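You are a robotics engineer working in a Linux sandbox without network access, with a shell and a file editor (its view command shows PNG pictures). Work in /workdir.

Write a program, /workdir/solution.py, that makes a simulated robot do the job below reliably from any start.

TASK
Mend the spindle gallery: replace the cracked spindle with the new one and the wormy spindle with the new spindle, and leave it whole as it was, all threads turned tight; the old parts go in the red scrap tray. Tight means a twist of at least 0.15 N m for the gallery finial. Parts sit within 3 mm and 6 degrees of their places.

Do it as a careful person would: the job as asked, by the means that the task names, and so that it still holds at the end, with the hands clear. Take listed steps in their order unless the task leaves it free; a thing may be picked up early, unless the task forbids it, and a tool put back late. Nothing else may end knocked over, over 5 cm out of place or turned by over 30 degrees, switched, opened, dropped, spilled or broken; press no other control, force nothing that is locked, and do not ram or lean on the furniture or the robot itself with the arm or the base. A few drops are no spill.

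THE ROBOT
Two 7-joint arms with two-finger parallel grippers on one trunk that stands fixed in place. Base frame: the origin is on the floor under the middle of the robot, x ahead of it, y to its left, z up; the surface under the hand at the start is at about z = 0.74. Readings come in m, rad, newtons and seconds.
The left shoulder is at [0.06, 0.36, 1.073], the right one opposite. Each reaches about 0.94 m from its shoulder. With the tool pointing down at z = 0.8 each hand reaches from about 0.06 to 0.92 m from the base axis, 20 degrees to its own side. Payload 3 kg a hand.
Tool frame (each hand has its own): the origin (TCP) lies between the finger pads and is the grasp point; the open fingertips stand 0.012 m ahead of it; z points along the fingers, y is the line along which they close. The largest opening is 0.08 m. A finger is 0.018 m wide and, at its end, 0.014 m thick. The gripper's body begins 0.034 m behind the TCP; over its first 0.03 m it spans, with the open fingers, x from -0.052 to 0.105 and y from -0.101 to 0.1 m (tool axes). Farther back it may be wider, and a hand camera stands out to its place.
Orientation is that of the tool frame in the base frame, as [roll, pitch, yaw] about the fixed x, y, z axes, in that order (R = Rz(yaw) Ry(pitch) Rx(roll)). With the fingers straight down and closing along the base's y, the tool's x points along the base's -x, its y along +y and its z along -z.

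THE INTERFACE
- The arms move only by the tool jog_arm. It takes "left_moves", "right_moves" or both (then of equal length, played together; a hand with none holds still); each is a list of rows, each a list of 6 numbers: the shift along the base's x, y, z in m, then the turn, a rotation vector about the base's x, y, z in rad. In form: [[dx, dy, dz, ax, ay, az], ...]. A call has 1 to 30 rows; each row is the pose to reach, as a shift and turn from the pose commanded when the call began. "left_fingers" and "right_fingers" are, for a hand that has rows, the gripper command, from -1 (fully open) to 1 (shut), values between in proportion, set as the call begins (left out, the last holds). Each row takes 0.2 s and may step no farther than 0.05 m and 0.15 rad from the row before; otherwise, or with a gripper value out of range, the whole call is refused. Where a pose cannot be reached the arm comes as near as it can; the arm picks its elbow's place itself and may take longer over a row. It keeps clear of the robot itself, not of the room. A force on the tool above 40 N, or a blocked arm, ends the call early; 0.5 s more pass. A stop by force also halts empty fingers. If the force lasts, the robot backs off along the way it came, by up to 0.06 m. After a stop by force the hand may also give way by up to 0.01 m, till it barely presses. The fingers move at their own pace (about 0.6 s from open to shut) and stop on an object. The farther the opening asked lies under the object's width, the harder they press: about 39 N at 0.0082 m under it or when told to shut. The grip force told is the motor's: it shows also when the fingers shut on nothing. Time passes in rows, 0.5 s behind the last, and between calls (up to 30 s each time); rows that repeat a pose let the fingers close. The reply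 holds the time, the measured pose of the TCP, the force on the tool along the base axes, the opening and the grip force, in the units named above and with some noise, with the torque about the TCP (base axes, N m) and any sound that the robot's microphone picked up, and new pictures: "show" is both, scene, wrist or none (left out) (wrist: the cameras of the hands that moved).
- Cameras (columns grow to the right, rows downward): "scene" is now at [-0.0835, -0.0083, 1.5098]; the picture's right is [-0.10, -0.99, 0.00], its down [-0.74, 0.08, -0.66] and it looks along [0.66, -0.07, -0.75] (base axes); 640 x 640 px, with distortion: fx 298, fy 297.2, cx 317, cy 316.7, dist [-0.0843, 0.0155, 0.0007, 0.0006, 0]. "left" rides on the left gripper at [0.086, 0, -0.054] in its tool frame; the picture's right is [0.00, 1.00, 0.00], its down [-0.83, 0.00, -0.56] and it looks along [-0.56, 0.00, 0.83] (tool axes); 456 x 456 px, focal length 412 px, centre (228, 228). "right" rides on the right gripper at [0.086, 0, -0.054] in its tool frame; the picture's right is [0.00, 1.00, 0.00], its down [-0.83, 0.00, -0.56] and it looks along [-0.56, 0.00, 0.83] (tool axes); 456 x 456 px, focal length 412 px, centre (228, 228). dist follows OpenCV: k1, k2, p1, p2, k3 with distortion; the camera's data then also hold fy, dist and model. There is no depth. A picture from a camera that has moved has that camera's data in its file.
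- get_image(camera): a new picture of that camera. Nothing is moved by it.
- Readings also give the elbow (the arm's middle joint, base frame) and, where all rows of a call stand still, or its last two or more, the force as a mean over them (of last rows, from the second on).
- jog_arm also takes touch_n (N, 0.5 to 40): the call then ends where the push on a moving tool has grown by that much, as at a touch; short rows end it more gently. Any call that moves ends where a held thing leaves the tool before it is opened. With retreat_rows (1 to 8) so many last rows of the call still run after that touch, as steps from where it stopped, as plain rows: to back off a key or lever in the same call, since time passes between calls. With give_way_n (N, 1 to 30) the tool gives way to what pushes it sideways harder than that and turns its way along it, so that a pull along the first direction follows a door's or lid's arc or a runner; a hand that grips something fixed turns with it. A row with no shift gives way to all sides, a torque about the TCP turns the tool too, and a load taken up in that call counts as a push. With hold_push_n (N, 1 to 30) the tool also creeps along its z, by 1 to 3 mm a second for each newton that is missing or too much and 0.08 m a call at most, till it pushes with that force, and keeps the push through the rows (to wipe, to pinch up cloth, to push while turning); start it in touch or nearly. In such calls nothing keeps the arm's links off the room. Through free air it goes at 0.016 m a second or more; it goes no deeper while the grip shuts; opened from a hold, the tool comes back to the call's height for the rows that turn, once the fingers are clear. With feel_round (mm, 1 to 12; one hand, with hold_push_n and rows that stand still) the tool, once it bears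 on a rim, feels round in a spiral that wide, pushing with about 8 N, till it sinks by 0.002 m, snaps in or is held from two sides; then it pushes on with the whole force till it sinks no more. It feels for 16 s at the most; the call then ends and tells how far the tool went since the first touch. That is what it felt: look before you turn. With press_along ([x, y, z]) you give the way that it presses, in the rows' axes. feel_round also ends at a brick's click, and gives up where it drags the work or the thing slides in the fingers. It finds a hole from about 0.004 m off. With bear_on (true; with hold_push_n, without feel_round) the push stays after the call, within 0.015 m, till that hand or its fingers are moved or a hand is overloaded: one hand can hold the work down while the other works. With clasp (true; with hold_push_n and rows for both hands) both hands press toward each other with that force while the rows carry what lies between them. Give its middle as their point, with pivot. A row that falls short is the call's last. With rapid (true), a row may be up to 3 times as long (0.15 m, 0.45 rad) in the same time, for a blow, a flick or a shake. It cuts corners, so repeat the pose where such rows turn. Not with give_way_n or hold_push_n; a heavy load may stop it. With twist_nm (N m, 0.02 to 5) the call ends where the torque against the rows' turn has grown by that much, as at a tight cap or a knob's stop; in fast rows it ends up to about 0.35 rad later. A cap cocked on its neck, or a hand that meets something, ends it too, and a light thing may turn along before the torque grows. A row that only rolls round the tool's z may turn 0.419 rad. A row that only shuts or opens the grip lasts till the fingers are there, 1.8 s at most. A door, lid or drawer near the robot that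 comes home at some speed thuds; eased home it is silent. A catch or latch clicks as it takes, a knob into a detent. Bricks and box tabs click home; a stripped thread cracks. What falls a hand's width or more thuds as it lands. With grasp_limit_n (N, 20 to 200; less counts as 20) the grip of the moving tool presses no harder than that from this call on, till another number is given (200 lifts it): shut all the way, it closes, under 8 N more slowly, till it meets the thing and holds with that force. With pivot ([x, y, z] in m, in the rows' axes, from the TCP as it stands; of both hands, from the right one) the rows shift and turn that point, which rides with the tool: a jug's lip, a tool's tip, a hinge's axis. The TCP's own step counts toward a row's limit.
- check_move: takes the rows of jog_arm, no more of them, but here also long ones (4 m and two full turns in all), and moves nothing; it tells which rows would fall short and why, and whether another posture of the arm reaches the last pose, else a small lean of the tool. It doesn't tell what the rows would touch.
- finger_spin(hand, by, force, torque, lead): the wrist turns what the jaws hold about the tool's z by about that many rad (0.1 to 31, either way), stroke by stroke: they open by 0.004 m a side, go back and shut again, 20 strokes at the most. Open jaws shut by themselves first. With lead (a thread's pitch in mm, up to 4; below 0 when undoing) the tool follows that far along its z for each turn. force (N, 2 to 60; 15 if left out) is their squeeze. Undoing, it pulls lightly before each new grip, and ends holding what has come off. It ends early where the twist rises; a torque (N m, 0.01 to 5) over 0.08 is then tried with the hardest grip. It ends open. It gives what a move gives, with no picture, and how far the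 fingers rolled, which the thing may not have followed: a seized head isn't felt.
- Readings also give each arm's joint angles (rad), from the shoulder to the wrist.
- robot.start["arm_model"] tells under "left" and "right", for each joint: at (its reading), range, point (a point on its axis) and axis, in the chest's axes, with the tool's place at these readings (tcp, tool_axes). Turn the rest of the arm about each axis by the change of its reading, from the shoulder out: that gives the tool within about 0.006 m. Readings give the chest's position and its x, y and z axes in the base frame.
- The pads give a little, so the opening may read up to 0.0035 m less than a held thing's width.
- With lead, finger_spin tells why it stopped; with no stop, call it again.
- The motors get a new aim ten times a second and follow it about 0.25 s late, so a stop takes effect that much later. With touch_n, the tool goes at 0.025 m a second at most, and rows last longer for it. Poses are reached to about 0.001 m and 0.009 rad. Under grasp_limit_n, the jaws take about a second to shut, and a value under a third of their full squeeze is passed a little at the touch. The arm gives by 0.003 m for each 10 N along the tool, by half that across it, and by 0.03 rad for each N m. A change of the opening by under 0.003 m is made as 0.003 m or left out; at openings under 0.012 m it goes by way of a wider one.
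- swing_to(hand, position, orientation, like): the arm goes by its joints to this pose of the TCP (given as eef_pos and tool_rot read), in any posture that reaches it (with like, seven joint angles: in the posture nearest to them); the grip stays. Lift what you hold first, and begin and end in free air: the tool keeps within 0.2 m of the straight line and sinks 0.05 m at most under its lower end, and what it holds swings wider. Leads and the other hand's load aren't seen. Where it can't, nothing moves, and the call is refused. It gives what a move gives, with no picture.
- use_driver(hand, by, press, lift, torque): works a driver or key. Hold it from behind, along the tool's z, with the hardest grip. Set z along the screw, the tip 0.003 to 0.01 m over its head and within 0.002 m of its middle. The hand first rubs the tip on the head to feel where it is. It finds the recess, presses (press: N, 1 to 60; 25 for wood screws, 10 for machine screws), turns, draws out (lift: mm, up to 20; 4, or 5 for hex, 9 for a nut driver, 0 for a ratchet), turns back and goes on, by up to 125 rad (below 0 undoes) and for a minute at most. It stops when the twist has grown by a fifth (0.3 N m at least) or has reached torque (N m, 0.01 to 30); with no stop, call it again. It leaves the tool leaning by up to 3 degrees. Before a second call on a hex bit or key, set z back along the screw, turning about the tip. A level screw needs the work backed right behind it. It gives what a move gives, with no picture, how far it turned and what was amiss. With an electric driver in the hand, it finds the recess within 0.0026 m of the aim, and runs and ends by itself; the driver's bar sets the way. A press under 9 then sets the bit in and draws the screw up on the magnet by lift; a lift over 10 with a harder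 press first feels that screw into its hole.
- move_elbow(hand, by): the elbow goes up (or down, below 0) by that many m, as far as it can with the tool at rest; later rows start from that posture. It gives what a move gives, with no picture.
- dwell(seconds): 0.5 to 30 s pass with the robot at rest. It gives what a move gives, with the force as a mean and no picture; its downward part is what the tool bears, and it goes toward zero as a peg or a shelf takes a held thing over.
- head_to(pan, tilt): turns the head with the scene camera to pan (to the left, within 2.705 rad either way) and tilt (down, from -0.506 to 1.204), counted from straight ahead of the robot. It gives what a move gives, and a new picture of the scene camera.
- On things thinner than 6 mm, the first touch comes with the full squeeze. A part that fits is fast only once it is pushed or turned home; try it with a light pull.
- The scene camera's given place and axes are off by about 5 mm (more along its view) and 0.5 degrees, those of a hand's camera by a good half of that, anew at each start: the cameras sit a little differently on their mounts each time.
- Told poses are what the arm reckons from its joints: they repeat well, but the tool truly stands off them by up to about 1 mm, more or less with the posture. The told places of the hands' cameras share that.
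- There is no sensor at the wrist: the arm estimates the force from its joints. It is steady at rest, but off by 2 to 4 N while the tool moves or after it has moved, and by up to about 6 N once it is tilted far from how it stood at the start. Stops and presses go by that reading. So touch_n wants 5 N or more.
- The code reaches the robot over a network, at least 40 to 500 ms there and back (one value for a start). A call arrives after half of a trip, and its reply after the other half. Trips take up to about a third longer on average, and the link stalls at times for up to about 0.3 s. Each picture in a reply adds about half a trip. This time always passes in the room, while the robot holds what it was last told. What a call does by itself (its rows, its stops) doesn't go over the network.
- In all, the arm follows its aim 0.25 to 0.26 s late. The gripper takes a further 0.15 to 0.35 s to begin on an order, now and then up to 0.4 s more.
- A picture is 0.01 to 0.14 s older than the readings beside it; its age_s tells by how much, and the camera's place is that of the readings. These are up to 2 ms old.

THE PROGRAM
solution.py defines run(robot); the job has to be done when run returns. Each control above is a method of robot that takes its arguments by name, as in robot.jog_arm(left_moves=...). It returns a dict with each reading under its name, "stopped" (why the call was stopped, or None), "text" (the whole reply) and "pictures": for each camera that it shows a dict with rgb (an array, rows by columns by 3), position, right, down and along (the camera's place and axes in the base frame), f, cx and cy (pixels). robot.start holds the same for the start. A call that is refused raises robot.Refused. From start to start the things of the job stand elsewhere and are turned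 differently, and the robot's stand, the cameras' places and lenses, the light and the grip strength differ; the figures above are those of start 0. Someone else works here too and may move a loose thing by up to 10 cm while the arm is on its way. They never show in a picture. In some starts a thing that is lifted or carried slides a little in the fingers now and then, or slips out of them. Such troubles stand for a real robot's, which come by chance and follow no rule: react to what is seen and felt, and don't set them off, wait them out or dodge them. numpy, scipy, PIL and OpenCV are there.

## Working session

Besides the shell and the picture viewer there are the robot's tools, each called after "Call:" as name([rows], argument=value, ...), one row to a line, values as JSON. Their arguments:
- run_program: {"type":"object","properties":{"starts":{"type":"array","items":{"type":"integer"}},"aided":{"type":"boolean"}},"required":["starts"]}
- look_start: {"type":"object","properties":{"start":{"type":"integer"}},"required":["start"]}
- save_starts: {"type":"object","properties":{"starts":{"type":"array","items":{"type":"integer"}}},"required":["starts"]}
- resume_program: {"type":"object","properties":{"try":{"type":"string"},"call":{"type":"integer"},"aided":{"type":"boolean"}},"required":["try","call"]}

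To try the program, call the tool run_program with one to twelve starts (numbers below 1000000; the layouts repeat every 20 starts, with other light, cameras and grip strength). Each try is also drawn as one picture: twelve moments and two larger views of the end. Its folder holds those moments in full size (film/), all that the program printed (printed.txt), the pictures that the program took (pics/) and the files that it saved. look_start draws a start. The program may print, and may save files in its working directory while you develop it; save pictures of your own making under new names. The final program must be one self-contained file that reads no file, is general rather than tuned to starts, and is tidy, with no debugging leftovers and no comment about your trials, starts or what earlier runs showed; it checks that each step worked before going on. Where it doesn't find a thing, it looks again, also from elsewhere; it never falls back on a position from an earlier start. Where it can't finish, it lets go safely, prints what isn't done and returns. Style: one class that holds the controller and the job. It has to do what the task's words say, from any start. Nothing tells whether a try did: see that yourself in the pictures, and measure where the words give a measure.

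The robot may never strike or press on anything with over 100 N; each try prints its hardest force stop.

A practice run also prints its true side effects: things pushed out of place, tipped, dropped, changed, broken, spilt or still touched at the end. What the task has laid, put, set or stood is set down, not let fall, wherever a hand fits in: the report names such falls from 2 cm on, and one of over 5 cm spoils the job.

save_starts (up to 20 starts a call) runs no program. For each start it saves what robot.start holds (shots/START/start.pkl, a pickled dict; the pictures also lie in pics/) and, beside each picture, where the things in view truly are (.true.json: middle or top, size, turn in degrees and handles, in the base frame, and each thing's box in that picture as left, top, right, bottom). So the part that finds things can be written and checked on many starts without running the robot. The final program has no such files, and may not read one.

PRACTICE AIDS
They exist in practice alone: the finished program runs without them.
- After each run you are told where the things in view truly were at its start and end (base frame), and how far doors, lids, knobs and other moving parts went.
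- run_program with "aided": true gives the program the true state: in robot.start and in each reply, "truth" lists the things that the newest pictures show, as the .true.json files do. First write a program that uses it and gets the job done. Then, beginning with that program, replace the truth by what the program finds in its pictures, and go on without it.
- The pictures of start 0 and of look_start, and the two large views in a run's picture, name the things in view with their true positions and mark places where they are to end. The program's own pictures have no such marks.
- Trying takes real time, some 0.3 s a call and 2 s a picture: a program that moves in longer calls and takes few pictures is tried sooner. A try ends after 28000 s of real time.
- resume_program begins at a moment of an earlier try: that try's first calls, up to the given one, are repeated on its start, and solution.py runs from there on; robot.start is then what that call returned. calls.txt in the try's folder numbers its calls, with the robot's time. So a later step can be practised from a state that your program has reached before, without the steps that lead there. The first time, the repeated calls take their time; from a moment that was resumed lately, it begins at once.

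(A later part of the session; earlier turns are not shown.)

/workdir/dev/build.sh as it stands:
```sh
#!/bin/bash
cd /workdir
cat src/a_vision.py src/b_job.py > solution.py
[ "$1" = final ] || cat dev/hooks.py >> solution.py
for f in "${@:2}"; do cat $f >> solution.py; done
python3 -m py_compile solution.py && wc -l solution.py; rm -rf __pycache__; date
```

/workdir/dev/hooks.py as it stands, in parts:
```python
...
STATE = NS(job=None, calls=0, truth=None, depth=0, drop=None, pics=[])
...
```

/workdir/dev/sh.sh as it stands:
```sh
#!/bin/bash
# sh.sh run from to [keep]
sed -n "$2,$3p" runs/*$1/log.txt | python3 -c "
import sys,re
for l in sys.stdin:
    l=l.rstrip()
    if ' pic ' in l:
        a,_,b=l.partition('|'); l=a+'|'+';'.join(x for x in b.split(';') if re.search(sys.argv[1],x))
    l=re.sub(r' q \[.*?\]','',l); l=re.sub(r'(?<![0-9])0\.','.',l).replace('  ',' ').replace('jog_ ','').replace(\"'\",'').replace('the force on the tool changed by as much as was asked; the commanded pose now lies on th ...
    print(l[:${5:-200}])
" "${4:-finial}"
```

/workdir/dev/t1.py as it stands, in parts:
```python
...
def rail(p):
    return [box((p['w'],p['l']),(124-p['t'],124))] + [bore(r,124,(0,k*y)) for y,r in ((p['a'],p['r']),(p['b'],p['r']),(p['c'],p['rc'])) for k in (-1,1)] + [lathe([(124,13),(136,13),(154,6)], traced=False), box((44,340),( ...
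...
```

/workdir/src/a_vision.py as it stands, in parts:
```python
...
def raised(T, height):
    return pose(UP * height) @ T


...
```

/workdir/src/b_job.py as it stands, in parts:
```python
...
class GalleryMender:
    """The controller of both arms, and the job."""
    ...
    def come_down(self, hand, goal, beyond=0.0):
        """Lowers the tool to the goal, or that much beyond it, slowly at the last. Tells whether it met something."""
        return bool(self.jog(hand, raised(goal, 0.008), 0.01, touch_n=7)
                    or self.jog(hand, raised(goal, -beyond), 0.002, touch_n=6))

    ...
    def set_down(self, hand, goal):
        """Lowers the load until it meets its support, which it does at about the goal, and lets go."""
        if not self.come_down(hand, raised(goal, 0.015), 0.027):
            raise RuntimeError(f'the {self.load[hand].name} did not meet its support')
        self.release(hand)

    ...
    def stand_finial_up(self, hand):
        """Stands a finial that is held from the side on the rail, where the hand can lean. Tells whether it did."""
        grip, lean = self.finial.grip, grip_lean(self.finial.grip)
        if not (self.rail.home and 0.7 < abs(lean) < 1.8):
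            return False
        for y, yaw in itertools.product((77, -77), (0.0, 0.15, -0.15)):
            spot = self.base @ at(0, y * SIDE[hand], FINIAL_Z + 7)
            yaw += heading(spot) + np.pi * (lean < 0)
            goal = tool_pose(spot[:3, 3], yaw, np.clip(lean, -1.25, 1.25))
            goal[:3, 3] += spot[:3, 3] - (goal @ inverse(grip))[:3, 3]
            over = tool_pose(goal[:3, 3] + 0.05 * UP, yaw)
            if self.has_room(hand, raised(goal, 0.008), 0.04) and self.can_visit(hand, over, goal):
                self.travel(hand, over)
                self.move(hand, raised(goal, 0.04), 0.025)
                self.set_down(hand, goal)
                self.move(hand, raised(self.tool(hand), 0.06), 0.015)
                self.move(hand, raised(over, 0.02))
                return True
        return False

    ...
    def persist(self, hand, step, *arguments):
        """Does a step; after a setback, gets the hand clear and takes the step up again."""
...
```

View /workdir/runs/030_start61/film.png

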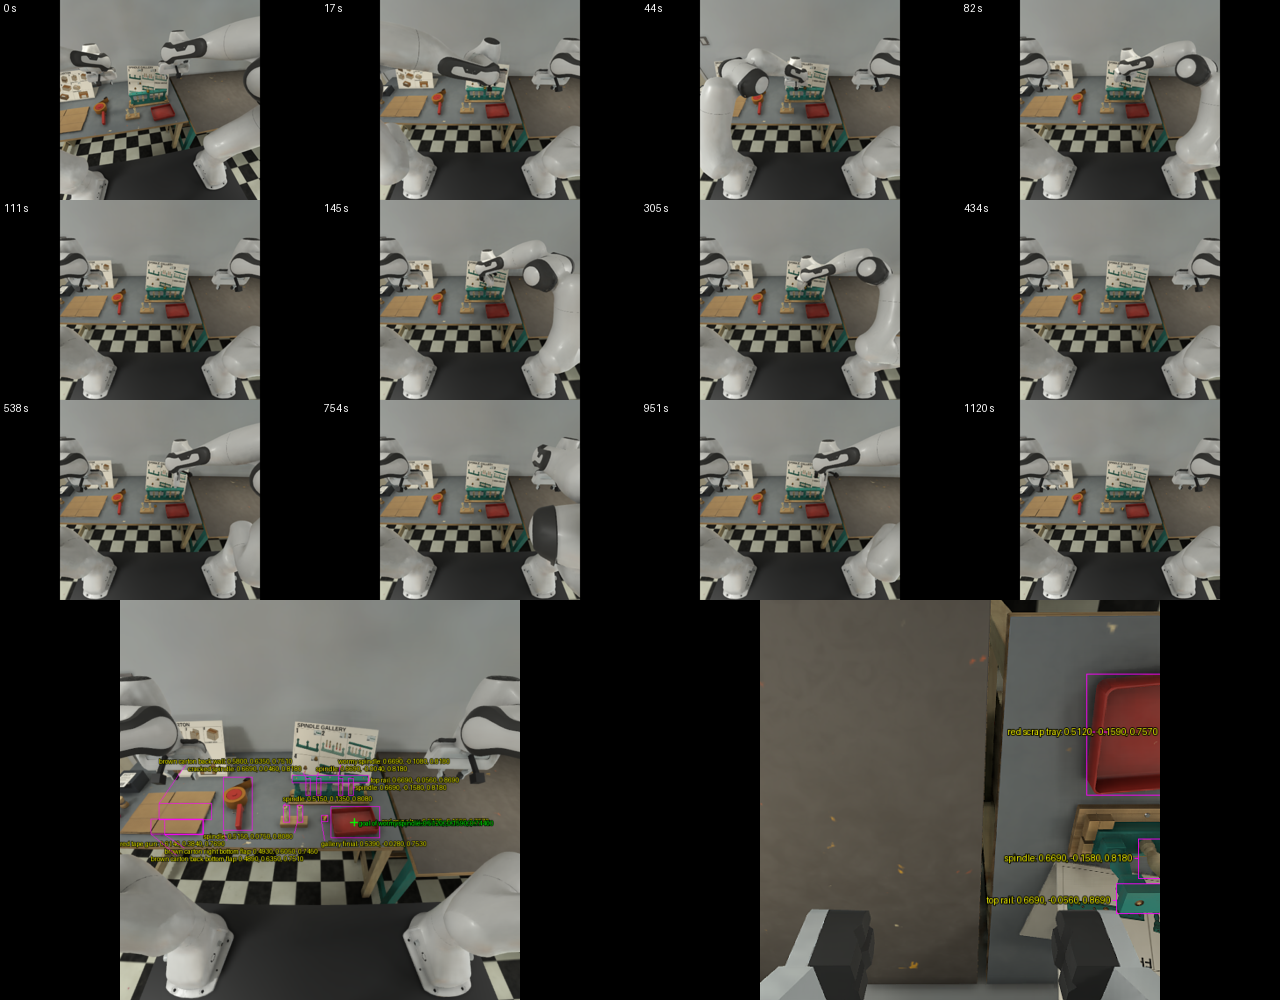

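```bash
cd /workdir && grep -n " > \(find\|pick_up\|shove\|lay_aside\|stand_fin\|set_down\|hold\|grasp\|plan_grip\)\| < \(find\|plan_grip\|plan_shove\|free_place\|stand_fin\)\|XX\|DROP" runs/030_start61/log.txt | cut -c1-220 | sed -n 1,110p
```

```text
203:    > grasp right finial <[0.    0.    0.014] h180.0 t180.0>
213:  > hold right finial
214:  > lay_aside right
216:   < free_place <[ 0.5301 -0.0161  0.7552] h-105.0 t180.0>
217:   DROP finial <[ 0.6088 -0.0389  0.8787] h166.3 t0.2>
220:   XX lay_aside the finial slipped out of the right hand
224:   > find right finial
256:   < find <[0.5905 0.0097 0.7572] h-90.0 t115.6>
257:  > hold right finial
258:   > pick_up right finial
262:    > plan_grip right finial <[0.5905 0.0097 0.7572] h-90.0 t115.6>
263:    > shove_clear right finial <[0.5905 0.0097 0.7572] h-90.0 t115.6>
265:     < plan_shove [2]
275:    > find right finial
298:    < find <[0.5648 0.0147 0.7569] h-120.1 t115.9>
302:    > plan_grip right finial <[0.5648 0.0147 0.7569] h-120.1 t115.9>
305:    > shove_clear right finial <[0.5648 0.0147 0.7569] h-120.1 t115.9>
307:     < plan_shove [2]
317:    > find right finial
348:    < find <[0.5524 0.0229 0.7573] h-150.2 t118.1>
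352:    > plan_grip right finial <[0.5524 0.0229 0.7573] h-150.2 t118.1>
353:    > shove_clear right finial <[0.5524 0.0229 0.7573] h-150.2 t118.1>
373:     < plan_shove [2]
383:    > find right finial
414:    < find <[0.5642 0.0265 0.7571] h-150.4 t116.8>
418:    > plan_grip right finial <[0.5642 0.0265 0.7571] h-150.4 t116.8>
419:    > shove_clear right finial <[0.5642 0.0265 0.7571] h-150.4 t116.8>
422:     < plan_shove [2]
432:    XX pick_up the finial does not come into the open
436:   > find right finial
459:   < find <[0.5621 0.0417 0.758 ] h180.0 t118.6>
460:  > hold right finial
461:   > pick_up right finial
465:    > plan_grip right finial <[0.5621 0.0417 0.758 ] h180.0 t118.6>
481:    > grasp right finial <[ 0.0003 -0.0002  0.0057] h-0.1 t70.2>
484:   > stand_finial_up right
485:   < stand_finial_up False
486:   > lay_aside right
488:    < free_place <[ 0.5501 -0.0161  0.7629] h-60.0 t175.2>
492:    > set_down right <[ 0.5501 -0.0161  0.7629] h-60.0 t175.2>
500:   > pick_up right finial
501:    > find right finial
541:    < find <[ 0.5548 -0.0182  0.7588] h-60.0 t117.5>
545:    > plan_grip right finial <[ 0.5548 -0.0182  0.7588] h-60.0 t117.5>
561:    > grasp right finial <[-0.0005 -0.0003  0.0042] h0.4 t71.1>
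564:   > stand_finial_up right
565:   < stand_finial_up False
566:   > lay_aside right
568:    < free_place <[ 0.5101 -0.0161  0.7643] h-105.0 t174.3>
570:    > set_down right <[ 0.5101 -0.0161  0.7643] h-105.0 t174.3>
578:   > pick_up right finial
579:    > find right finial
610:    < find <[ 0.5153 -0.0211  0.756 ] h-89.7 t115.1>
614:    > plan_grip right finial <[ 0.5153 -0.0211  0.756 ] h-89.7 t115.1>
629:    > grasp right finial <[-0.0034 -0.      0.0038] h-0.1 t73.5>
632:   > stand_finial_up right
633:   < stand_finial_up False
634:   > lay_aside right
636:    < free_place <[ 0.5701 -0.0161  0.7671] h180.0 t171.9>
640:    > set_down right <[ 0.5701 -0.0161  0.7671] h180.0 t171.9>
645:     XX set_down the finial did not meet its support
649:  > hold right finial
650:   > stand_finial_up right
651:   < stand_finial_up False
652:   > lay_aside right
654:    < free_place <[ 0.5701 -0.0161  0.7671] h180.0 t171.9>
656:    > set_down right <[ 0.5701 -0.0161  0.7671] h180.0 t171.9>
661:     XX set_down the finial did not meet its support
665:  > hold right finial
666:   > stand_finial_up right
667:   < stand_finial_up False
668:   > lay_aside right
670:    < free_place <[ 0.5701 -0.0161  0.7671] h180.0 t171.9>
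672:    > set_down right <[ 0.5701 -0.0161  0.7671] h180.0 t171.9>
680:   > pick_up right finial
681:    > find right finial
712:    < find <[ 0.5698 -0.032   0.7575] h-150.0 t117.6>
716:    > plan_grip right finial <[ 0.5698 -0.032   0.7575] h-150.0 t117.6>
730:    > grasp right finial <[ 0.0001 -0.0001  0.0051] h-0.2 t53.6>
733:   > stand_finial_up right
734:   < stand_finial_up False
735:   > lay_aside right
737:    < free_place <[ 0.5501 -0.0161  0.7634] h-120.0 t168.2>
741:    > set_down right <[ 0.5501 -0.0161  0.7634] h-120.0 t168.2>
749:   > pick_up right finial
750:    > find right finial
781:    < find <[ 0.5563 -0.0245  0.7564] h-119.6 t116.5>
784:    > plan_grip right finial <[ 0.5563 -0.0245  0.7564] h-119.6 t116.5>
785:    > shove_clear right finial <[ 0.5563 -0.0245  0.7564] h-119.6 t116.5>
787:     < plan_shove [2]
797:    > find right finial
828:    < find <[0.5196 0.0159 0.7583] h150.2 t117.7>
832:    > plan_grip right finial <[0.5196 0.0159 0.7583] h150.2 t117.7>
833:    > shove_clear right finial <[0.5196 0.0159 0.7583] h150.2 t117.7>
835:     < plan_shove [2]
845:    > find right finial
876:    < find <[ 0.5314 -0.0023  0.7574] h-179.9 t118.7>
880:    > plan_grip right finial <[ 0.5314 -0.0023  0.7574] h-179.9 t118.7>
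881:    > shove_clear right finial <[ 0.5314 -0.0023  0.7574] h-179.9 t118.7>
883:     < plan_shove [2]
893:    > find right finial
924:    < find <[ 0.5314 -0.0416  0.7523] h-119.2 t92.0>
928:    > plan_grip right finial <[ 0.5314 -0.0416  0.7523] h-119.2 t92.0>
929:    > shove_clear right finial <[ 0.5314 -0.0416  0.7523] h-119.2 t92.0>
931:      XX plan_shove there is no getting at the finial where it lies
935:   > find right finial
965:   < find <[ 0.5317 -0.0412  0.7529] h-121.0 t91.8>
966:  > hold right finial
967:   > pick_up right finial
971:    > plan_grip right finial <[ 0.5317 -0.0412  0.7529] h-121.0 t91.8>
```

```bash
cd /workdir && dev/sh.sh 030_start61 610 682 finial 230
```

```text
  < find <[ .5153 -.0211 .756 ] h-89.7 t115.1>
  > park right
    #307 754.5s r n14 -> [.4207, -.4089, 1.1005] [3.138, -.004, 3.14] F [.2, -.8, 1.9] Tz -.11 o .0797 .2
    #308 759.2s swin r n0 {position: [.42, -.41, 1.1], orientation: [3.141592653589793, .0, 3.141592653589793], like: [.6, -.75, -.6, 2.55, -.45, 1.27, .3]} -> [.4204, -.4095, 1.1003] [3.138, -.003, -3.14] F [-1.1, 1.1, 1.1] Tz -.
  > plan_grip right finial <[ .5153 -.0211 .756 ] h-89.7 t115.1>
  < plan <[ .5159 -.0161 .7569] h-96.4 t171.4> cost 1.96 lean 1.86 open .037 [-.0029 .   .0041]
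   #310 761.2s r n1 {right_fingers: .07499999999999984} -> [.4202, -.4093, 1.1001] [3.138, .003, -3.14] F [-1.1, 1.4, 1.3] Tz .03 o .0374 .0
   #311 765.2s r n12 -> [.5158, -.0168, .9224] [-3.138, -.154, -1.684] F [-1.6, -1.0, -1.0] Tz .11 o .0374 .0
   #312 766.5s r n3 -> [.5163, -.0161, .8075] [3.142, -.15, -1.682] F [-.7, -.1, 1.6] Tz -.01 o .0374 .0
   #313 pic right | finial [.516, -.006, .751] y25 t115
    fit gold <[ .5155 -.0202 .7563] h-89.8 t115.4> s.71 c.89
  > come_down right <[ .5161 -.0152 .7569] h-96.4 t171.4>
    #314 769.1s r n5 {touch_n: 7} -> [.5161, -.0153, .7644] [3.142, -.15, -1.682] F [.8, 2.0, 2.1] Tz -.05 o .0374 .0
    #315 770.5s r n4 {touch_n: 6} -> [.5162, -.0154, .7574] [3.142, -.15, -1.682] F [.2, 1.2, 2.1] Tz -.07 o .0374 .1
  < come_down False
   #316 771.3s r n1 -> [.5159, -.0155, .7564] [-3.141, -.15, -1.691] F [.3, .8, 1.2] Tz .04 o .0374 .2
   #317 772.2s r n1 -> [.5159, -.0155, .7563] [-3.141, -.15, -1.683] F [.1, .7, 1.4] Tz .02 o .0374 .1
   #318 773.1s r n1 -> [.516, -.0145, .7575] [-3.141, -.15, -1.683] F [-.3, 1.0, .8] Tz .0 o .0374 .0
   #319 774.0s r n1 -> [.5161, -.0153, .7575] [-3.141, -.15, -1.683] F [.1, 1.1, .5] Tz .02 o .0374 .1
  > grasp right finial <[-.0034 -.   .0038] h-.1 t73.5>
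    #320 775.2s r n1 {right_fingers: 1.0, grasp_limit_n: 200} -> [.5161, -.0152, .757] [-3.141, -.15, -1.683] F [-.1, 1.6, .1] Tz .01 o .0253 31.9
   #321 777.2s r n7 {touch_n: 20} -> [.5156, -.0148, .7873] [-3.141, -.15, -1.683] F [-1.0, 1.0, -.2] Tz -.02 o .0253 31.9
  > stand_finial_up right
  < stand_finial_up False
  > lay_aside right
  > free_place right
  < free_place <[ .5701 -.0161 .7671] h180.0 t171.9>
   #323 799.0s r n3 -> [.5166, -.0151, .8465] [-3.141, -.15, -1.683] F [-1.2, .3, 1.5] Tz .01 o .0251 32.1
   #324 802.1s r n12 -> [.5701, -.0165, .8475] [3.138, -.141, -3.136] F [-1.6, -.2, .4] Tz .03 o .0251 31.4
   #325 803.2s r n2 -> [.5701, -.0157, .8073] [3.138, -.14, 3.14] F [-2.7, .9, -.6] Tz .02 o .0251 31.9
  > set_down right <[ .5701 -.0161 .7671] h180.0 t171.9>
   > come_down right <[ .5701 -.0161 .7821] h180.0 t171.9> .0270
    #326 804.6s r n2 {touch_n: 7} -> [.5694, -.0161, .7903] [-3.136, -.142, 3.138] F [-1.1, -1.1, -1.1] Tz .02 o .0251 32.2
    #327 808.8s r n18 {touch_n: 6} -> [.5706, -.0168, .7564] [3.138, -.141, 3.14] F [-2.7, 1.3, 3.0] Tz -.04 o .0251 32.4
   < come_down False
   XX set_down the finial did not meet its support
  #328 810.6s r n4 {touch_n: 20} -> [.57, -.0169, .7843] [3.14, -.141, 3.14] F [-.4, -1.6, -1.1] Tz -.2 o .0251 32.5
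 > remove_finial
 > track_finial
 > hold right finial
  > stand_finial_up right
  < stand_finial_up False
  > lay_aside right
  > free_place right
  < free_place <[ .5701 -.0161 .7671] h180.0 t171.9>
   #330 829.5s r n1 -> [.5705, -.0156, .8075] [3.14, -.141, 3.14] F [.0, 1.0, -2.7] Tz -.15 o .0251 32.0
  > set_down right <[ .5701 -.0161 .7671] h180.0 t171.9>
   > come_down right <[ .5701 -.0161 .7821] h180.0 t171.9> .0270
    #331 830.8s r n2 {touch_n: 7} -> [.5699, -.0161, .79] [3.14, -.142, -3.134] F [-2.4, 1.0, .1] Tz -.04 o .0251 31.7
    #332 835.1s r n18 {touch_n: 6} -> [.57, -.0161, .7563] [-3.138, -.142, 3.141] F [-2.0, -.1, 3.4] Tz -.03 o .0251 32.2
   < come_down False
   XX set_down the finial did not meet its support
  #333 836.9s r n4 {touch_n: 20} -> [.57, -.0163, .7856] [-3.138, -.142, 3.141] F [.0, -1.1, -1.6] Tz -.13 o .0251 32.4
 > remove_finial
 > track_finial
 > hold right finial
  > stand_finial_up right
  < stand_finial_up False
  > lay_aside right
  > free_place right
  < free_place <[ .5701 -.0161 .7671] h180.0 t171.9>
   #335 855.9s r n1 -> [.5701, -.0154, .8071] [-3.137, -.142, 3.141] F [-.2, .2, -.1] Tz .0 o .0251 32.0
  > set_down right <[ .5701 -.0161 .7671] h180.0 t171.9>
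   > come_down right <[ .5701 -.0161 .7821] h180.0 t171.9> .0270
    #336 857.2s r n2 {touch_n: 7} -> [.5704, -.0164, .79] [3.137, -.141, 3.141] F [-.5, 1.9, .1] Tz .04 o .0251 31.7
    #337 861.6s r n18 {touch_n: 6} -> [.5701, -.0159, .7563] [3.137, -.141, 3.141] F [-.5, -.4, 1.4] Tz .09 o .0251 31.6 !! stopped in row 18 (right hand): touch rows line, as far along as the tool got
   < come_down True
   > release right
    #338 862.8s r n1 {right_fingers: .025000000000000022} -> [.57, -.0158, .7563] [-3.137, -.141, 3.14] F [-.4, -.1, 1.1] Tz .06 o .039 .1
   #339 864.4s r n4 -> [.5703, -.0158, .8063] [-3.14, -.138, -3.142] F [-1.4, .3, -1.2] Tz -.16 o .039 .1
  > pick_up right finial
  > find right finial
   > look_round right [ .5652 -.0159 .7402]
```

```bash
cd /workdir && python3 - <<'E'
s=open('src/b_job.py').read()
s=s.replace("if not self.come_down(hand, raised(goal, 0.015), 0.027):","if not self.come_down(hand, raised(goal, 0.015), 0.035):")
s=s.replace("""        if not (self.rail.home and 0.7 < abs(lean) < 1.8):
            return False
        for y, yaw in itertools.product((77, -77), (0.0, 0.15, -0.15)):""","""        if not (self.rail.home and 0.7 < abs(lean) < 2.05):
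            return False
        most = max(1.25, abs(lean) - 0.5)
        for y, yaw in itertools.product((77, -77), (0.0, 0.15, -0.15)):""")
s=s.replace("np.clip(lean, -1.25, 1.25))","np.clip(lean, -most, most))")
open('src/b_job.py','w').write(s)
E
cat > dev/x_finial61.py <<'E'

_persist = GalleryMender.persist
def _p(self, hand, step, *a):
    STATE.step = step.__name__
    return _persist(self, hand, step, *a)
GalleryMender.persist = _p
def _short_job(self):
    self.persist(None, self.survey)
    self.persist(self.fitter, self.examine)
    self.persist(self.holder, self.prepare)
    self.persist(self.holder, self.remove_finial)
    self.persist(self.holder, self.refit_rail)
    self.persist(self.holder, self.refit_finial)
    self.undone = []
_run = run
def run(robot):
    global _mend
    rng = np.random.default_rng(int(np.asarray(robot.start['pictures']['scene']['rgb']).sum()))
    plan = {'remove_finial': [rng.uniform(0.09, 0.22)], 'refit_finial': [rng.uniform(0.06, 0.25)]}
    if [round(v[0], 2) for v in plan.values()] == [0.1, 0.15]:
        _mend = _short_job
        print('plan', {str(k): round(v[0], 2) for k, v in plan.items()})
        STATE.drop = lambda part: plan.get(STATE.step)
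    _run(robot)
E
grep -n "_mend\|STATE.drop" dev/hooks.py; dev/build.sh dev dev/x_finial61.py
```

```text
20:    """practice only: lets the held part go once it has been carried STATE.drop[name] metres"""
24:    left = STATE.drop(part)
41:            r = _drop(self._r, kw) if name == 'jog_arm' and STATE.drop else None
79:_mend = GalleryMender.mend
81:    try: _mend(self)
1810 solution.py
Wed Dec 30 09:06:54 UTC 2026
```

Call:
run_program(starts=[61,82,83,84,85,86,87,88,89,90,91], aided=true)

```text
start 61: the program ran to its end; ended at 946 s after 369 calls; force stops 0; side effects: none; picture: runs/031_start61/film.png
truly, at the start (base frame, m): spindle middle [0.515, 0.135, 0.808], turned -90.0 degrees; spindle middle [0.67, -0.003, 0.818], turned -90.0 degrees; spindle middle [0.515, 0.075, 0.808], turned -90.0 degrees; spindle middle [0.67, -0.157, 0.818], turned -90.0 degrees; top rail middle [0.67, -0.055, 0.869], turned -90.0 degrees; gallery finial middle [0.67, -0.055, 0.891], turned -90.0 degrees; cracked spindle middle [0.67, 0.047, 0.818], turned -90.0 degrees; wormy spindle middle [0.67, -0.107, 0.818], turned -90.0 degrees; scrap tray top [0.512, -0.159, 0.744], turned -85.0 degrees; red tape gun middle [0.614, 0.384, 0.769], turned 10.0 degrees; red scrap tray middle [0.512, -0.159, 0.757], turned -85.0 degrees; gallery base middle [0.67, -0.055, 0.817], turned -90.0 degrees
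truly, at the end (base frame, m): spindle middle [0.67, -0.108, 0.818], turned -96.0 degrees; spindle middle [0.67, -0.004, 0.818], turned -97.0 degrees; spindle middle [0.671, 0.047, 0.818], turned -100.0 degrees; spindle middle [0.67, -0.158, 0.818], turned -93.0 degrees; top rail middle [0.67, -0.055, 0.869], turned -90.0 degrees; gallery finial middle [0.67, -0.055, 0.891], turned 148.0 degrees; cracked spindle middle [0.501, -0.136, 0.754], turned -25.0 degrees; wormy spindle middle [0.523, -0.187, 0.754], turned 157.0 degrees; scrap tray top [0.512, -0.159, 0.744], turned -85.0 degrees; red tape gun middle [0.614, 0.384, 0.769], turned 10.0 degrees; brown carton right bottom flap middle [0.493, 0.605, 0.745], turned to -0.0 degrees (shut 90.0, open 0.0); brown carton back bottom flap middle [0.489, 0.635, 0.751], turned to 0.0 degrees (shut 90.0, open 0.0); red scrap tray middle [0.512, -0.159, 0.757], turned -85.0 degrees; brown carton back wall middle [0.58, 0.635, 0.751], turned to 178.0 degrees (shut 90.0, open 0.0)
truly, parts that move: brown carton right bottom flap turns from 90 (shut) to 0 (open) degrees: -0 at the start, -0 to -0 on the way, -0 at the end; brown carton back bottom flap turns from 90 (shut) to 0 (open) degrees: 0 at the start, 0 to 0 on the way, 0 at the end; brown carton right wall turns from 90 (shut) to 0 (open) degrees: 2 at the start, 2 to 2 on the way, 2 at the end; brown carton back wall turns from 90 (shut) to 0 (open) degrees: 178 at the start, 178 to 178 on the way, 178 at the end
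The gallery is mended.

start 82: the program ran to its end; ended at 1142 s after 436 calls; force stops 0; side effects: none; picture: runs/031_start82/film.png
truly, at the start (base frame, m): spindle middle [0.565, 0.085, 0.808], turned -90.0 degrees; spindle middle [0.72, -0.053, 0.818], turned -90.0 degrees; spindle middle [0.565, 0.025, 0.808], turned -90.0 degrees; spindle middle [0.72, -0.207, 0.818], turned -90.0 degrees; top rail middle [0.72, -0.105, 0.869], turned -90.0 degrees; gallery finial middle [0.72, -0.105, 0.891], turned -90.0 degrees; cracked spindle middle [0.72, -0.003, 0.818], turned -90.0 degrees; wormy spindle middle [0.72, -0.157, 0.818], turned -90.0 degrees; scrap tray top [0.557, -0.152, 0.744], turned 167.0 degrees; red scrap tray middle [0.557, -0.152, 0.757], turned 167.0 degrees; gallery base middle [0.72, -0.105, 0.817], turned -90.0 degrees; red tape gun middle [0.664, 0.334, 0.769], turned 10.0 degrees
truly, at the end (base frame, m): spindle middle [0.719, -0.157, 0.818], turned 114.0 degrees; spindle middle [0.719, -0.054, 0.818], turned -91.0 degrees; spindle middle [0.72, -0.003, 0.818], turned -79.0 degrees; spindle middle [0.719, -0.208, 0.818], turned -90.0 degrees; top rail middle [0.719, -0.106, 0.869], turned -90.0 degrees; gallery finial middle [0.72, -0.106, 0.891], turned 132.0 degrees; cracked spindle middle [0.53, -0.153, 0.754], turned 122.0 degrees; wormy spindle middle [0.597, -0.165, 0.754], turned 138.0 degrees; scrap tray top [0.557, -0.152, 0.744], turned 167.0 degrees; brown carton back bottom flap middle [0.539, 0.585, 0.751], turned to 0.0 degrees (shut 90.0, open 0.0); red tape gun middle [0.664, 0.334, 0.769], turned 10.0 degrees; brown carton back wall middle [0.63, 0.585, 0.751], turned to 178.0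 degrees (shut 90.0, open 0.0)
truly, parts that move: brown carton right bottom flap turns from 90 (shut) to 0 (open) degrees: -0 at the start, -0 to -0 on the way, -0 at the end; brown carton back bottom flap turns from 90 (shut) to 0 (open) degrees: 0 at the start, 0 to 0 on the way, 0 at the end; brown carton back wall turns from 90 (shut) to 0 (open) degrees: 178 at the start, 178 to 178 on the way, 178 at the end; brown carton right wall turns from 90 (shut) to 0 (open) degrees: 2 at the start, 2 to 2 on the way, 2 at the end
The top rail slipped out of the right hand; it will be picked up again.
Setback: the new spindle slipped out of the left hand.
The gallery is mended.

start 83: the program ran to its end; ended at 938 s after 361 calls; force stops 0; side effects: none; picture: runs/031_start83/film.png
truly, at the start (base frame, m): spindle middle [0.515, 0.135, 0.808], turned -90.0 degrees; spindle middle [0.67, -0.003, 0.818], turned -90.0 degrees; spindle middle [0.515, 0.075, 0.808], turned -90.0 degrees; spindle middle [0.67, -0.157, 0.818], turned -90.0 degrees; top rail middle [0.67, -0.055, 0.869], turned -90.0 degrees; gallery finial middle [0.67, -0.055, 0.891], turned -90.0 degrees; cracked spindle middle [0.67, 0.047, 0.818], turned -90.0 degrees; wormy spindle middle [0.67, -0.107, 0.818], turned -90.0 degrees; scrap tray top [0.495, -0.081, 0.744], turned -78.0 degrees; red tape gun middle [0.614, 0.384, 0.769], turned 10.0 degrees; gallery base middle [0.67, -0.055, 0.817], turned -90.0 degrees; red scrap tray middle [0.495, -0.081, 0.757], turned -78.0 degrees
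truly, at the end (base frame, m): spindle middle [0.669, -0.108, 0.818], turned -91.0 degrees; spindle middle [0.67, -0.004, 0.818], turned -89.0 degrees; spindle middle [0.67, 0.047, 0.818], turned -91.0 degrees; spindle middle [0.669, -0.157, 0.818], turned -91.0 degrees; top rail middle [0.67, -0.056, 0.869], turned -90.0 degrees; gallery finial middle [0.67, -0.055, 0.891], turned 165.0 degrees; cracked spindle middle [0.501, -0.083, 0.754], turned -137.0 degrees; wormy spindle middle [0.475, -0.106, 0.754], turned -152.0 degrees; scrap tray top [0.495, -0.081, 0.744], turned -78.0 degrees; red tape gun middle [0.614, 0.384, 0.769], turned 10.0 degrees; brown carton right bottom flap middle [0.492, 0.605, 0.745], turned to -0.0 degrees (shut 90.0, open 0.0); brown carton back bottom flap middle [0.488, 0.635, 0.751], turned to 0.0 degrees (shut 90.0, open 0.0); brown carton back wall middle [0.58, 0.635, 0.751], turned to 178.0 degrees (shut 90.0, open 0.0)
truly, parts that move: brown carton right bottom flap turns from 90 (shut) to 0 (open) degrees: -0 at the start, -0 to -0 on the way, -0 at the end; brown carton back bottom flap turns from 90 (shut) to 0 (open) degrees: 0 at the start, 0 to 0 on the way, 0 at the end; brown carton right wall turns from 90 (shut) to 0 (open) degrees: 2 at the start, 2 to 2 on the way, 2 at the end; brown carton back wall turns from 90 (shut) to 0 (open) degrees: 178 at the start, 178 to 178 on the way, 178 at the end
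The gallery is mended.

start 84: the program ran to its end; ended at 958 s after 361 calls; force stops 0; side effects: none; picture: runs/031_start84/film.png
truly, at the start (base frame, m): spindle middle [0.465, 0.235, 0.808], turned -90.0 degrees; spindle middle [0.62, 0.097, 0.818], turned -90.0 degrees; spindle middle [0.465, 0.175, 0.808], turned -90.0 degrees; spindle middle [0.62, -0.057, 0.818], turned -90.0 degrees; top rail middle [0.62, 0.045, 0.869], turned -90.0 degrees; gallery finial middle [0.62, 0.045, 0.891], turned -90.0 degrees; cracked spindle middle [0.62, 0.147, 0.818], turned -90.0 degrees; wormy spindle middle [0.62, -0.007, 0.818], turned -90.0 degrees; scrap tray top [0.47, -0.081, 0.744], turned -86.0 degrees; red scrap tray middle [0.47, -0.081, 0.757], turned -86.0 degrees; gallery base middle [0.62, 0.045, 0.817], turned -90.0 degrees; red tape gun middle [0.564, 0.484, 0.769], turned 10.0 degrees; spindle gallery leaflet middle [0.886, 0.025, 0.873], turned -79.0 degrees
truly, at the end (base frame, m): spindle middle [0.62, -0.007, 0.818], turned -90.0 degrees; spindle middle [0.62, 0.096, 0.818], turned -90.0 degrees; spindle middle [0.621, 0.147, 0.818], turned -90.0 degrees; spindle middle [0.619, -0.058, 0.818], turned -90.0 degrees; top rail middle [0.62, 0.045, 0.869], turned -90.0 degrees; gallery finial middle [0.62, 0.044, 0.891], turned 133.0 degrees; cracked spindle middle [0.468, -0.085, 0.754], turned -159.0 degrees; wormy spindle middle [0.45, -0.103, 0.754], turned -161.0 degrees; scrap tray top [0.47, -0.081, 0.744], turned -86.0 degrees; red tape gun middle [0.564, 0.484, 0.769], turned 10.0 degrees
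The gallery is mended.

start 85: the program ran to its end; ended at 887 s after 447 calls; force stops 0; side effects: none; picture: runs/031_start85/film.png
truly, at the start (base frame, m): spindle middle [0.615, 0.135, 0.808], turned -90.0 degrees; spindle middle [0.77, -0.003, 0.818], turned -90.0 degrees; spindle middle [0.615, 0.075, 0.808], turned -90.0 degrees; spindle middle [0.77, -0.157, 0.818], turned -90.0 degrees; top rail middle [0.77, -0.055, 0.869], turned -90.0 degrees; gallery finial middle [0.77, -0.055, 0.891], turned -90.0 degrees; cracked spindle middle [0.77, 0.047, 0.818], turned -90.0 degrees; wormy spindle middle [0.77, -0.107, 0.818], turned -90.0 degrees; scrap tray top [0.629, -0.16, 0.744], turned 94.0 degrees; red scrap tray middle [0.629, -0.16, 0.757], turned 94.0 degrees; red tape gun middle [0.714, 0.384, 0.769], turned 10.0 degrees; gallery base middle [0.77, -0.055, 0.817], turned -90.0 degrees
truly, at the end (base frame, m): spindle middle [0.769, -0.106, 0.818], turned -90.0 degrees; spindle middle [0.77, -0.002, 0.818], turned -90.0 degrees; spindle middle [0.77, 0.049, 0.818], turned -90.0 degrees; spindle middle [0.77, -0.156, 0.818], turned -90.0 degrees; top rail middle [0.765, -0.604, 0.747], turned -90.0 degrees; gallery finial middle [0.629, -0.014, 0.755], turned -121.0 degrees; cracked spindle middle [0.625, -0.143, 0.754], turned 139.0 degrees; wormy spindle middle [0.632, -0.19, 0.754], turned 126.0 degrees; scrap tray top [0.629, -0.16, 0.744], turned 94.0 degrees; brown carton right bottom flap middle [0.592, 0.605, 0.745], turned to -0.0 degrees (shut 90.0, open 0.0); brown carton back bottom flap middle [0.588, 0.635, 0.751], turned to 0.0 degrees (shut 90.0, open 0.0)
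truly, parts that move: brown carton right bottom flap turns from 90 (shut) to 0 (open) degrees: -0 at the start, -0 to -0 on the way, -0 at the end; brown carton back bottom flap turns from 90 (shut) to 0 (open) degrees: 0 at the start, 0 to 0 on the way, 0 at the end
Setback: the top rail slipped out of the right hand.
Setback: the top rail slipped out of the right hand.
Setback: the top rail is no longer where it was seen.
Setback: the top rail slipped out of the right hand.
Setback: the right hand did not get through (out of reach).
Setback: the right hand did not get through (out of reach).
Setback: the right hand did not get through (out of reach).
Setback: the right hand did not get through (out of reach).
Setback: the right hand did not get through (out of reach).
Setback: the right hand did not get through (out of reach).
Giving up: too many setbacks in one step.
Not done: the finial is not tight; the top rail is not back on.

start 86: the program ran to its end; ended at 895 s after 350 calls; force stops 0; side effects: none; picture: runs/031_start86/film.png
truly, at the start (base frame, m): spindle middle [0.515, 0.185, 0.808], turned -90.0 degrees; spindle middle [0.67, 0.047, 0.818], turned -90.0 degrees; spindle middle [0.515, 0.125, 0.808], turned -90.0 degrees; spindle middle [0.67, -0.107, 0.818], turned -90.0 degrees; top rail middle [0.67, -0.005, 0.869], turned -90.0 degrees; gallery finial middle [0.67, -0.005, 0.891], turned -90.0 degrees; cracked spindle middle [0.67, 0.097, 0.818], turned -90.0 degrees; wormy spindle middle [0.67, -0.057, 0.818], turned -90.0 degrees; scrap tray top [0.512, -0.167, 0.744], turned -85.0 degrees; red scrap tray middle [0.512, -0.167, 0.757], turned -85.0 degrees; gallery base middle [0.67, -0.005, 0.817], turned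 -90.0 degrees; spindle gallery leaflet middle [0.85, 0.028, 0.873], turned -89.0 degrees; red tape gun middle [0.614, 0.434, 0.769], turned 10.0 degrees
truly, at the end (base frame, m): spindle middle [0.671, -0.058, 0.818], turned -93.0 degrees; spindle middle [0.67, 0.046, 0.818], turned -83.0 degrees; spindle middle [0.67, 0.097, 0.818], turned -81.0 degrees; spindle middle [0.671, -0.108, 0.818], turned -85.0 degrees; top rail middle [0.671, -0.006, 0.869], turned -90.0 degrees; gallery finial middle [0.671, -0.005, 0.891], turned 143.0 degrees; cracked spindle middle [0.5, -0.165, 0.754], turned 155.0 degrees; wormy spindle middle [0.522, -0.17, 0.754], turned 155.0 degrees; scrap tray top [0.512, -0.167, 0.744], turned -85.0 degrees; red tape gun middle [0.614, 0.434, 0.769], turned 10.0 degrees; red scrap tray middle [0.512, -0.167, 0.757], turned -85.0 degrees; brown carton right bottom flap middle [0.492, 0.655, 0.745], turned to -0.0 degrees (shut 90.0, open 0.0); brown carton back bottom flap middle [0.488, 0.685, 0.751], turned to 0.0 degrees (shut 90.0, open 0.0)
truly, parts that move: brown carton right bottom flap turns from 90 (shut) to 0 (open) degrees: -0 at the start, -0 to -0 on the way, -0 at the end; brown carton back bottom flap turns from 90 (shut) to 0 (open) degrees: 0 at the start, 0 to 0 on the way, 0 at the end
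The gallery is mended.

start 87: the program ran to its end; ended at 1034 s after 356 calls; force stops 0; side effects: none; picture: runs/031_start87/film.png
truly, at the start (base frame, m): spindle middle [0.515, 0.135, 0.808], turned -90.0 degrees; spindle middle [0.67, -0.003, 0.818], turned -90.0 degrees; spindle middle [0.515, 0.075, 0.808], turned -90.0 degrees; spindle middle [0.67, -0.157, 0.818], turned -90.0 degrees; top rail middle [0.67, -0.055, 0.869], turned -90.0 degrees; gallery finial middle [0.67, -0.055, 0.891], turned -90.0 degrees; cracked spindle middle [0.67, 0.047, 0.818], turned -90.0 degrees; wormy spindle middle [0.67, -0.107, 0.818], turned -90.0 degrees; scrap tray top [0.506, -0.134, 0.744], turned -103.0 degrees; red scrap tray middle [0.506, -0.134, 0.757], turned -103.0 degrees; gallery base middle [0.67, -0.055, 0.817], turned -90.0 degrees; red tape gun middle [0.614, 0.384, 0.769], turned 10.0 degrees
truly, at the end (base frame, m): spindle middle [0.67, -0.107, 0.818], turned -88.0 degrees; spindle middle [0.67, -0.002, 0.818], turned -103.0 degrees; spindle middle [0.671, 0.047, 0.818], turned -88.0 degrees; spindle middle [0.67, -0.156, 0.818], turned -88.0 degrees; top rail middle [0.67, -0.055, 0.869], turned -90.0 degrees; gallery finial middle [0.67, -0.055, 0.891], turned 114.0 degrees; cracked spindle middle [0.498, -0.139, 0.754], turned -179.0 degrees; wormy spindle middle [0.541, -0.124, 0.754], turned 168.0 degrees; scrap tray top [0.506, -0.134, 0.744], turned -103.0 degrees; red tape gun middle [0.614, 0.384, 0.769], turned 10.0 degrees; brown carton back bottom flap middle [0.488, 0.635, 0.751], turned to 0.0 degrees (shut 90.0, open 0.0); brown carton back wall middle [0.58, 0.635, 0.751], turned to 178.0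 degrees (shut 90.0, open 0.0)
truly, parts that move: brown carton right bottom flap turns from 90 (shut) to 0 (open) degrees: -0 at the start, -0 to -0 on the way, -0 at the end; brown carton back bottom flap turns from 90 (shut) to 0 (open) degrees: 0 at the start, 0 to 0 on the way, 0 at the end; brown carton back wall turns from 90 (shut) to 0 (open) degrees: 178 at the start, 178 to 178 on the way, 178 at the end
The gallery is mended.

start 88: the program ran to its end; ended at 1048 s after 365 calls; force stops 0; side effects: none; picture: runs/031_start88/film.png
truly, at the start (base frame, m): spindle middle [0.465, 0.135, 0.808], turned -90.0 degrees; spindle middle [0.62, -0.003, 0.818], turned -90.0 degrees; spindle middle [0.465, 0.075, 0.808], turned -90.0 degrees; spindle middle [0.62, -0.157, 0.818], turned -90.0 degrees; top rail middle [0.62, -0.055, 0.869], turned -90.0 degrees; gallery finial middle [0.62, -0.055, 0.891], turned -90.0 degrees; cracked spindle middle [0.62, 0.047, 0.818], turned -90.0 degrees; wormy spindle middle [0.62, -0.107, 0.818], turned -90.0 degrees; scrap tray top [0.451, -0.178, 0.744], turned -84.0 degrees; red tape gun middle [0.564, 0.384, 0.769], turned 10.0 degrees; red scrap tray middle [0.451, -0.178, 0.757], turned -84.0 degrees; gallery base middle [0.62, -0.055, 0.817], turned -90.0 degrees
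truly, at the end (base frame, m): spindle middle [0.619, -0.107, 0.818], turned -92.0 degrees; spindle middle [0.62, -0.003, 0.818], turned -90.0 degrees; spindle middle [0.62, 0.047, 0.818], turned -91.0 degrees; spindle middle [0.62, -0.157, 0.818], turned -91.0 degrees; top rail middle [0.62, -0.054, 0.869], turned -90.0 degrees; gallery finial middle [0.62, -0.055, 0.891], turned 28.0 degrees; cracked spindle middle [0.438, -0.188, 0.754], turned 172.0 degrees; wormy spindle middle [0.466, -0.161, 0.754], turned 170.0 degrees; scrap tray top [0.451, -0.178, 0.744], turned -84.0 degrees; red tape gun middle [0.564, 0.384, 0.769], turned 10.0 degrees; brown carton right bottom flap middle [0.442, 0.605, 0.745], turned to -0.0 degrees (shut 90.0, open 0.0); brown carton back bottom flap middle [0.438, 0.635, 0.751], turned to 0.0 degrees (shut 90.0, open 0.0); red scrap tray middle [0.451, -0.178, 0.757], turned -84.0 degrees; brown carton back wall middle [0.53, 0.635, 0.751], turned to 178.0 degrees (shut 90.0, open 0.0)
truly, parts that move: brown carton right bottom flap turns from 90 (shut) to 0 (open) degrees: -0 at the start, -0 to -0 on the way, -0 at the end; brown carton back bottom flap turns from 90 (shut) to 0 (open) degrees: 0 at the start, 0 to 0 on the way, 0 at the end; brown carton back wall turns from 90 (shut) to 0 (open) degrees: 178 at the start, 178 to 178 on the way, 178 at the end
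The gallery is mended.

start 89: the program ran to its end; ended at 1024 s after 386 calls; force stops 0; side effects: none; picture: runs/031_start89/film.png
truly, at the start (base frame, m): spindle middle [0.565, 0.135, 0.808], turned -90.0 degrees; spindle middle [0.72, -0.003, 0.818], turned -90.0 degrees; spindle middle [0.565, 0.075, 0.808], turned -90.0 degrees; spindle middle [0.72, -0.157, 0.818], turned -90.0 degrees; top rail middle [0.72, -0.055, 0.869], turned -90.0 degrees; gallery finial middle [0.72, -0.055, 0.891], turned -90.0 degrees; cracked spindle middle [0.72, 0.047, 0.818], turned -90.0 degrees; wormy spindle middle [0.72, -0.107, 0.818], turned -90.0 degrees; scrap tray top [0.579, -0.224, 0.744], turned -79.0 degrees; red scrap tray middle [0.579, -0.224, 0.757], turned -79.0 degrees; gallery base middle [0.72, -0.055, 0.817], turned -90.0 degrees; red tape gun middle [0.664, 0.384, 0.769], turned 10.0 degrees
truly, at the end (base frame, m): spindle middle [0.719, -0.106, 0.818], turned -90.0 degrees; spindle middle [0.72, -0.003, 0.818], turned -90.0 degrees; spindle middle [0.721, 0.047, 0.818], turned -90.0 degrees; spindle middle [0.72, -0.156, 0.818], turned -90.0 degrees; top rail middle [0.72, -0.055, 0.869], turned -90.0 degrees; gallery finial middle [0.72, -0.054, 0.891], turned 70.0 degrees; cracked spindle middle [0.576, -0.208, 0.754], turned 131.0 degrees; wormy spindle middle [0.567, -0.185, 0.754], turned 131.0 degrees; scrap tray top [0.579, -0.224, 0.744], turned -79.0 degrees; brown carton right bottom flap middle [0.542, 0.605, 0.745], turned to -0.0 degrees (shut 90.0, open 0.0); red tape gun middle [0.664, 0.384, 0.769], turned 10.0 degrees; red scrap tray middle [0.579, -0.224, 0.757], turned -79.0 degrees; brown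 carton back bottom flap middle [0.538, 0.635, 0.751], turned to 0.0 degrees (shut 90.0, open 0.0)
truly, parts that move: brown carton right bottom flap turns from 90 (shut) to 0 (open) degrees: -0 at the start, -0 to -0 on the way, -0 at the end; brown carton back bottom flap turns from 90 (shut) to 0 (open) degrees: 0 at the start, 0 to 0 on the way, 0 at the end
The gallery is mended.

start 90: the program ran to its end; ended at 966 s after 362 calls; force stops 0; side effects: none; picture: runs/031_start90/film.png
truly, at the start (base frame, m): spindle middle [0.465, 0.185, 0.808], turned -90.0 degrees; spindle middle [0.62, 0.047, 0.818], turned -90.0 degrees; spindle middle [0.465, 0.125, 0.808], turned -90.0 degrees; spindle middle [0.62, -0.107, 0.818], turned -90.0 degrees; top rail middle [0.62, -0.005, 0.869], turned -90.0 degrees; gallery finial middle [0.62, -0.005, 0.891], turned -90.0 degrees; cracked spindle middle [0.62, 0.097, 0.818], turned -90.0 degrees; wormy spindle middle [0.62, -0.057, 0.818], turned -90.0 degrees; scrap tray top [0.456, -0.154, 0.744], turned -75.0 degrees; red tape gun middle [0.564, 0.434, 0.769], turned 10.0 degrees; gallery base middle [0.62, -0.005, 0.817], turned -90.0 degrees; red scrap tray middle [0.456, -0.154, 0.757], turned -75.0 degrees
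truly, at the end (base frame, m): spindle middle [0.62, -0.057, 0.818], turned -90.0 degrees; spindle middle [0.621, 0.048, 0.818], turned -90.0 degrees; spindle middle [0.621, 0.098, 0.818], turned -92.0 degrees; spindle middle [0.62, -0.105, 0.818], turned -90.0 degrees; top rail middle [0.62, -0.004, 0.869], turned -90.0 degrees; gallery finial middle [0.62, -0.004, 0.891], turned 142.0 degrees; cracked spindle middle [0.438, -0.15, 0.754], turned -136.0 degrees; wormy spindle middle [0.474, -0.14, 0.763], turned 164.0 degrees; scrap tray top [0.456, -0.154, 0.744], turned -75.0 degrees; red tape gun middle [0.564, 0.434, 0.769], turned 10.0 degrees; brown carton right bottom flap middle [0.442, 0.655, 0.745], turned to -0.0 degrees (shut 90.0, open 0.0); red scrap tray middle [0.456, -0.154, 0.757], turned -75.0 degrees; brown carton back bottom flap middle [0.438, 0.685, 0.751], turned to 0.0 degrees (shut 90.0, open 0.0); brown carton right wall middle [0.53, 0.655, 0.745], turned to 2.0 degrees (shut 90.0, open 0.0)
truly, parts that move: brown carton right bottom flap turns from 90 (shut) to 0 (open) degrees: -0 at the start, -0 to -0 on the way, -0 at the end; brown carton back bottom flap turns from 90 (shut) to 0 (open) degrees: 0 at the start, 0 to 0 on the way, 0 at the end; brown carton right wall turns from 90 (shut) to 0 (open) degrees: 2 at the start, 2 to 2 on the way, 2 at the end
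The gallery is mended.

start 91: the program ran to its end; ended at 962 s after 350 calls; force stops 0; side effects: none; picture: runs/031_start91/film.png
truly, at the start (base frame, m): spindle middle [0.515, 0.135, 0.808], turned -90.0 degrees; spindle middle [0.67, -0.003, 0.818], turned -90.0 degrees; spindle middle [0.515, 0.075, 0.808], turned -90.0 degrees; spindle middle [0.67, -0.157, 0.818], turned -90.0 degrees; top rail middle [0.67, -0.055, 0.869], turned -90.0 degrees; gallery finial middle [0.67, -0.055, 0.891], turned -90.0 degrees; cracked spindle middle [0.67, 0.047, 0.818], turned -90.0 degrees; wormy spindle middle [0.67, -0.107, 0.818], turned -90.0 degrees; scrap tray top [0.503, -0.184, 0.744], turned -83.0 degrees; red scrap tray middle [0.503, -0.184, 0.757], turned -83.0 degrees; red tape gun middle [0.614, 0.384, 0.769], turned 10.0 degrees; gallery base middle [0.67, -0.055, 0.817], turned -90.0 degrees
truly, at the end (base frame, m): spindle middle [0.669, -0.107, 0.818], turned -90.0 degrees; spindle middle [0.67, -0.004, 0.818], turned -90.0 degrees; spindle middle [0.671, 0.047, 0.818], turned -89.0 degrees; spindle middle [0.669, -0.157, 0.818], turned -90.0 degrees; top rail middle [0.67, -0.056, 0.869], turned -90.0 degrees; gallery finial middle [0.67, -0.055, 0.891], turned 151.0 degrees; cracked spindle middle [0.51, -0.198, 0.754], turned 150.0 degrees; wormy spindle middle [0.475, -0.143, 0.754], turned 141.0 degrees; scrap tray top [0.503, -0.184, 0.744], turned -83.0 degrees; red tape gun middle [0.614, 0.384, 0.769], turned 10.0 degrees; brown carton right bottom flap middle [0.492, 0.605, 0.745], turned to -0.0 degrees (shut 90.0, open 0.0); brown carton back bottom flap middle [0.488, 0.635, 0.751], turned to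 0.0 degrees (shut 90.0, open 0.0); red scrap tray middle [0.503, -0.184, 0.757], turned -83.0 degrees; brown carton back wall middle [0.58, 0.635, 0.751], turned to 178.0 degrees (shut 90.0, open 0.0)
truly, parts that move: brown carton right bottom flap turns from 90 (shut) to 0 (open) degrees: -0 at the start, -0 to -0 on the way, -0 at the end; brown carton back bottom flap turns from 90 (shut) to 0 (open) degrees: 0 at the start, 0 to 0 on the way, 0 at the end; brown carton back wall turns from 90 (shut) to 0 (open) degrees: 178 at the start, 178 to 178 on the way, 178 at the end
The gallery is mended.
```

```bash
cd /workdir && grep -n "^ \?> \|XX\|> pick_up\|< find\|< plan \|> grasp" runs/031_start85/log.txt | cut -c1-200 | sed -n 1,120p
```

```text
1: > survey
13: > examine
80: > prepare
130: > remove_finial
207:    > grasp right finial <[0.    0.    0.014] h180.0 t180.0>
231: > remove_rail
247:  > grasp right top rail <[0.    0.    0.003] h-90.0 t180.0>
257:  XX remove_rail the top rail slipped out of the right hand
259: > remove_rail
261:   > pick_up right top rail
289:    < find <[ 0.7677 -0.6034  0.7476] h-0.3 t179.1>
294:    < plan <[ 0.7677 -0.6034  0.7536] h-90.3 t180.0> cost 0.18 lean 1.57 open 0.045 [0.    0.    0.006]
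308:    > grasp right top rail <[0.     0.0003 0.006 ] h-90.1 t179.9>
313:  XX remove_rail the top rail slipped out of the right hand
315: > remove_rail
317:   > pick_up right top rail
349:    < find <[ 0.7763 -0.6058  0.748 ] h174.7 t179.5>
354:    < plan <[ 0.7763 -0.6058  0.754 ] h-95.3 t180.0> cost 0.17 lean 1.57 open 0.045 [0.    0.    0.006]
360:    XX pick_up the top rail is no longer where it was seen
362: > remove_rail
364:   > pick_up right top rail
392:    < find <[ 0.6853 -0.5802  0.7474] h-6.0 t0.9>
397:    < plan <[ 0.6853 -0.5802  0.7534] h-96.0 t180.0> cost 0.17 lean 1.57 open 0.045 [0.    0.    0.006]
412:    > grasp right top rail <[-0.0002 -0.0005  0.0064] h-89.9 t179.9>
417:  XX remove_rail the top rail slipped out of the right hand
419: > remove_rail
421:   > pick_up right top rail
452:    < find <[ 0.7727 -0.6056  0.7477] h-178.7 t0.5>
457:    < plan <[ 0.7727 -0.6056  0.7537] h-88.7 t180.0> cost 0.18 lean 1.57 open 0.045 [0.    0.    0.006]
472:    > grasp right top rail <[-0.0004  0.0006  0.006 ] h-90.1 t179.9>
477: > replace_spindle cracked spindle 102
508:    > grasp left cracked spindle <[0.    0.    0.083] h180.0 t139.9>
575:    > grasp left new spindle <[0.    0.    0.083] h180.0 t157.1>
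644: > replace_spindle wormy spindle -52
677:    > grasp left wormy spindle <[0.    0.    0.083] h180.0 t139.9>
742:    > grasp left new spindle <[0.    0.    0.083] h180.0 t157.1>
811: > check_spindles
840: > refit_rail
887:   XX lower_rail the right hand did not get through (out of reach)
889: > refit_rail
934:   XX lower_rail the right hand did not get through (out of reach)
936: > refit_rail
981:   XX lower_rail the right hand did not get through (out of reach)
983: > refit_rail
1028:   XX lower_rail the right hand did not get through (out of reach)
1030: > refit_rail
1075:   XX lower_rail the right hand did not get through (out of reach)
1077: > refit_rail
1122:   XX lower_rail the right hand did not get through (out of reach)
1136: > let_go
```

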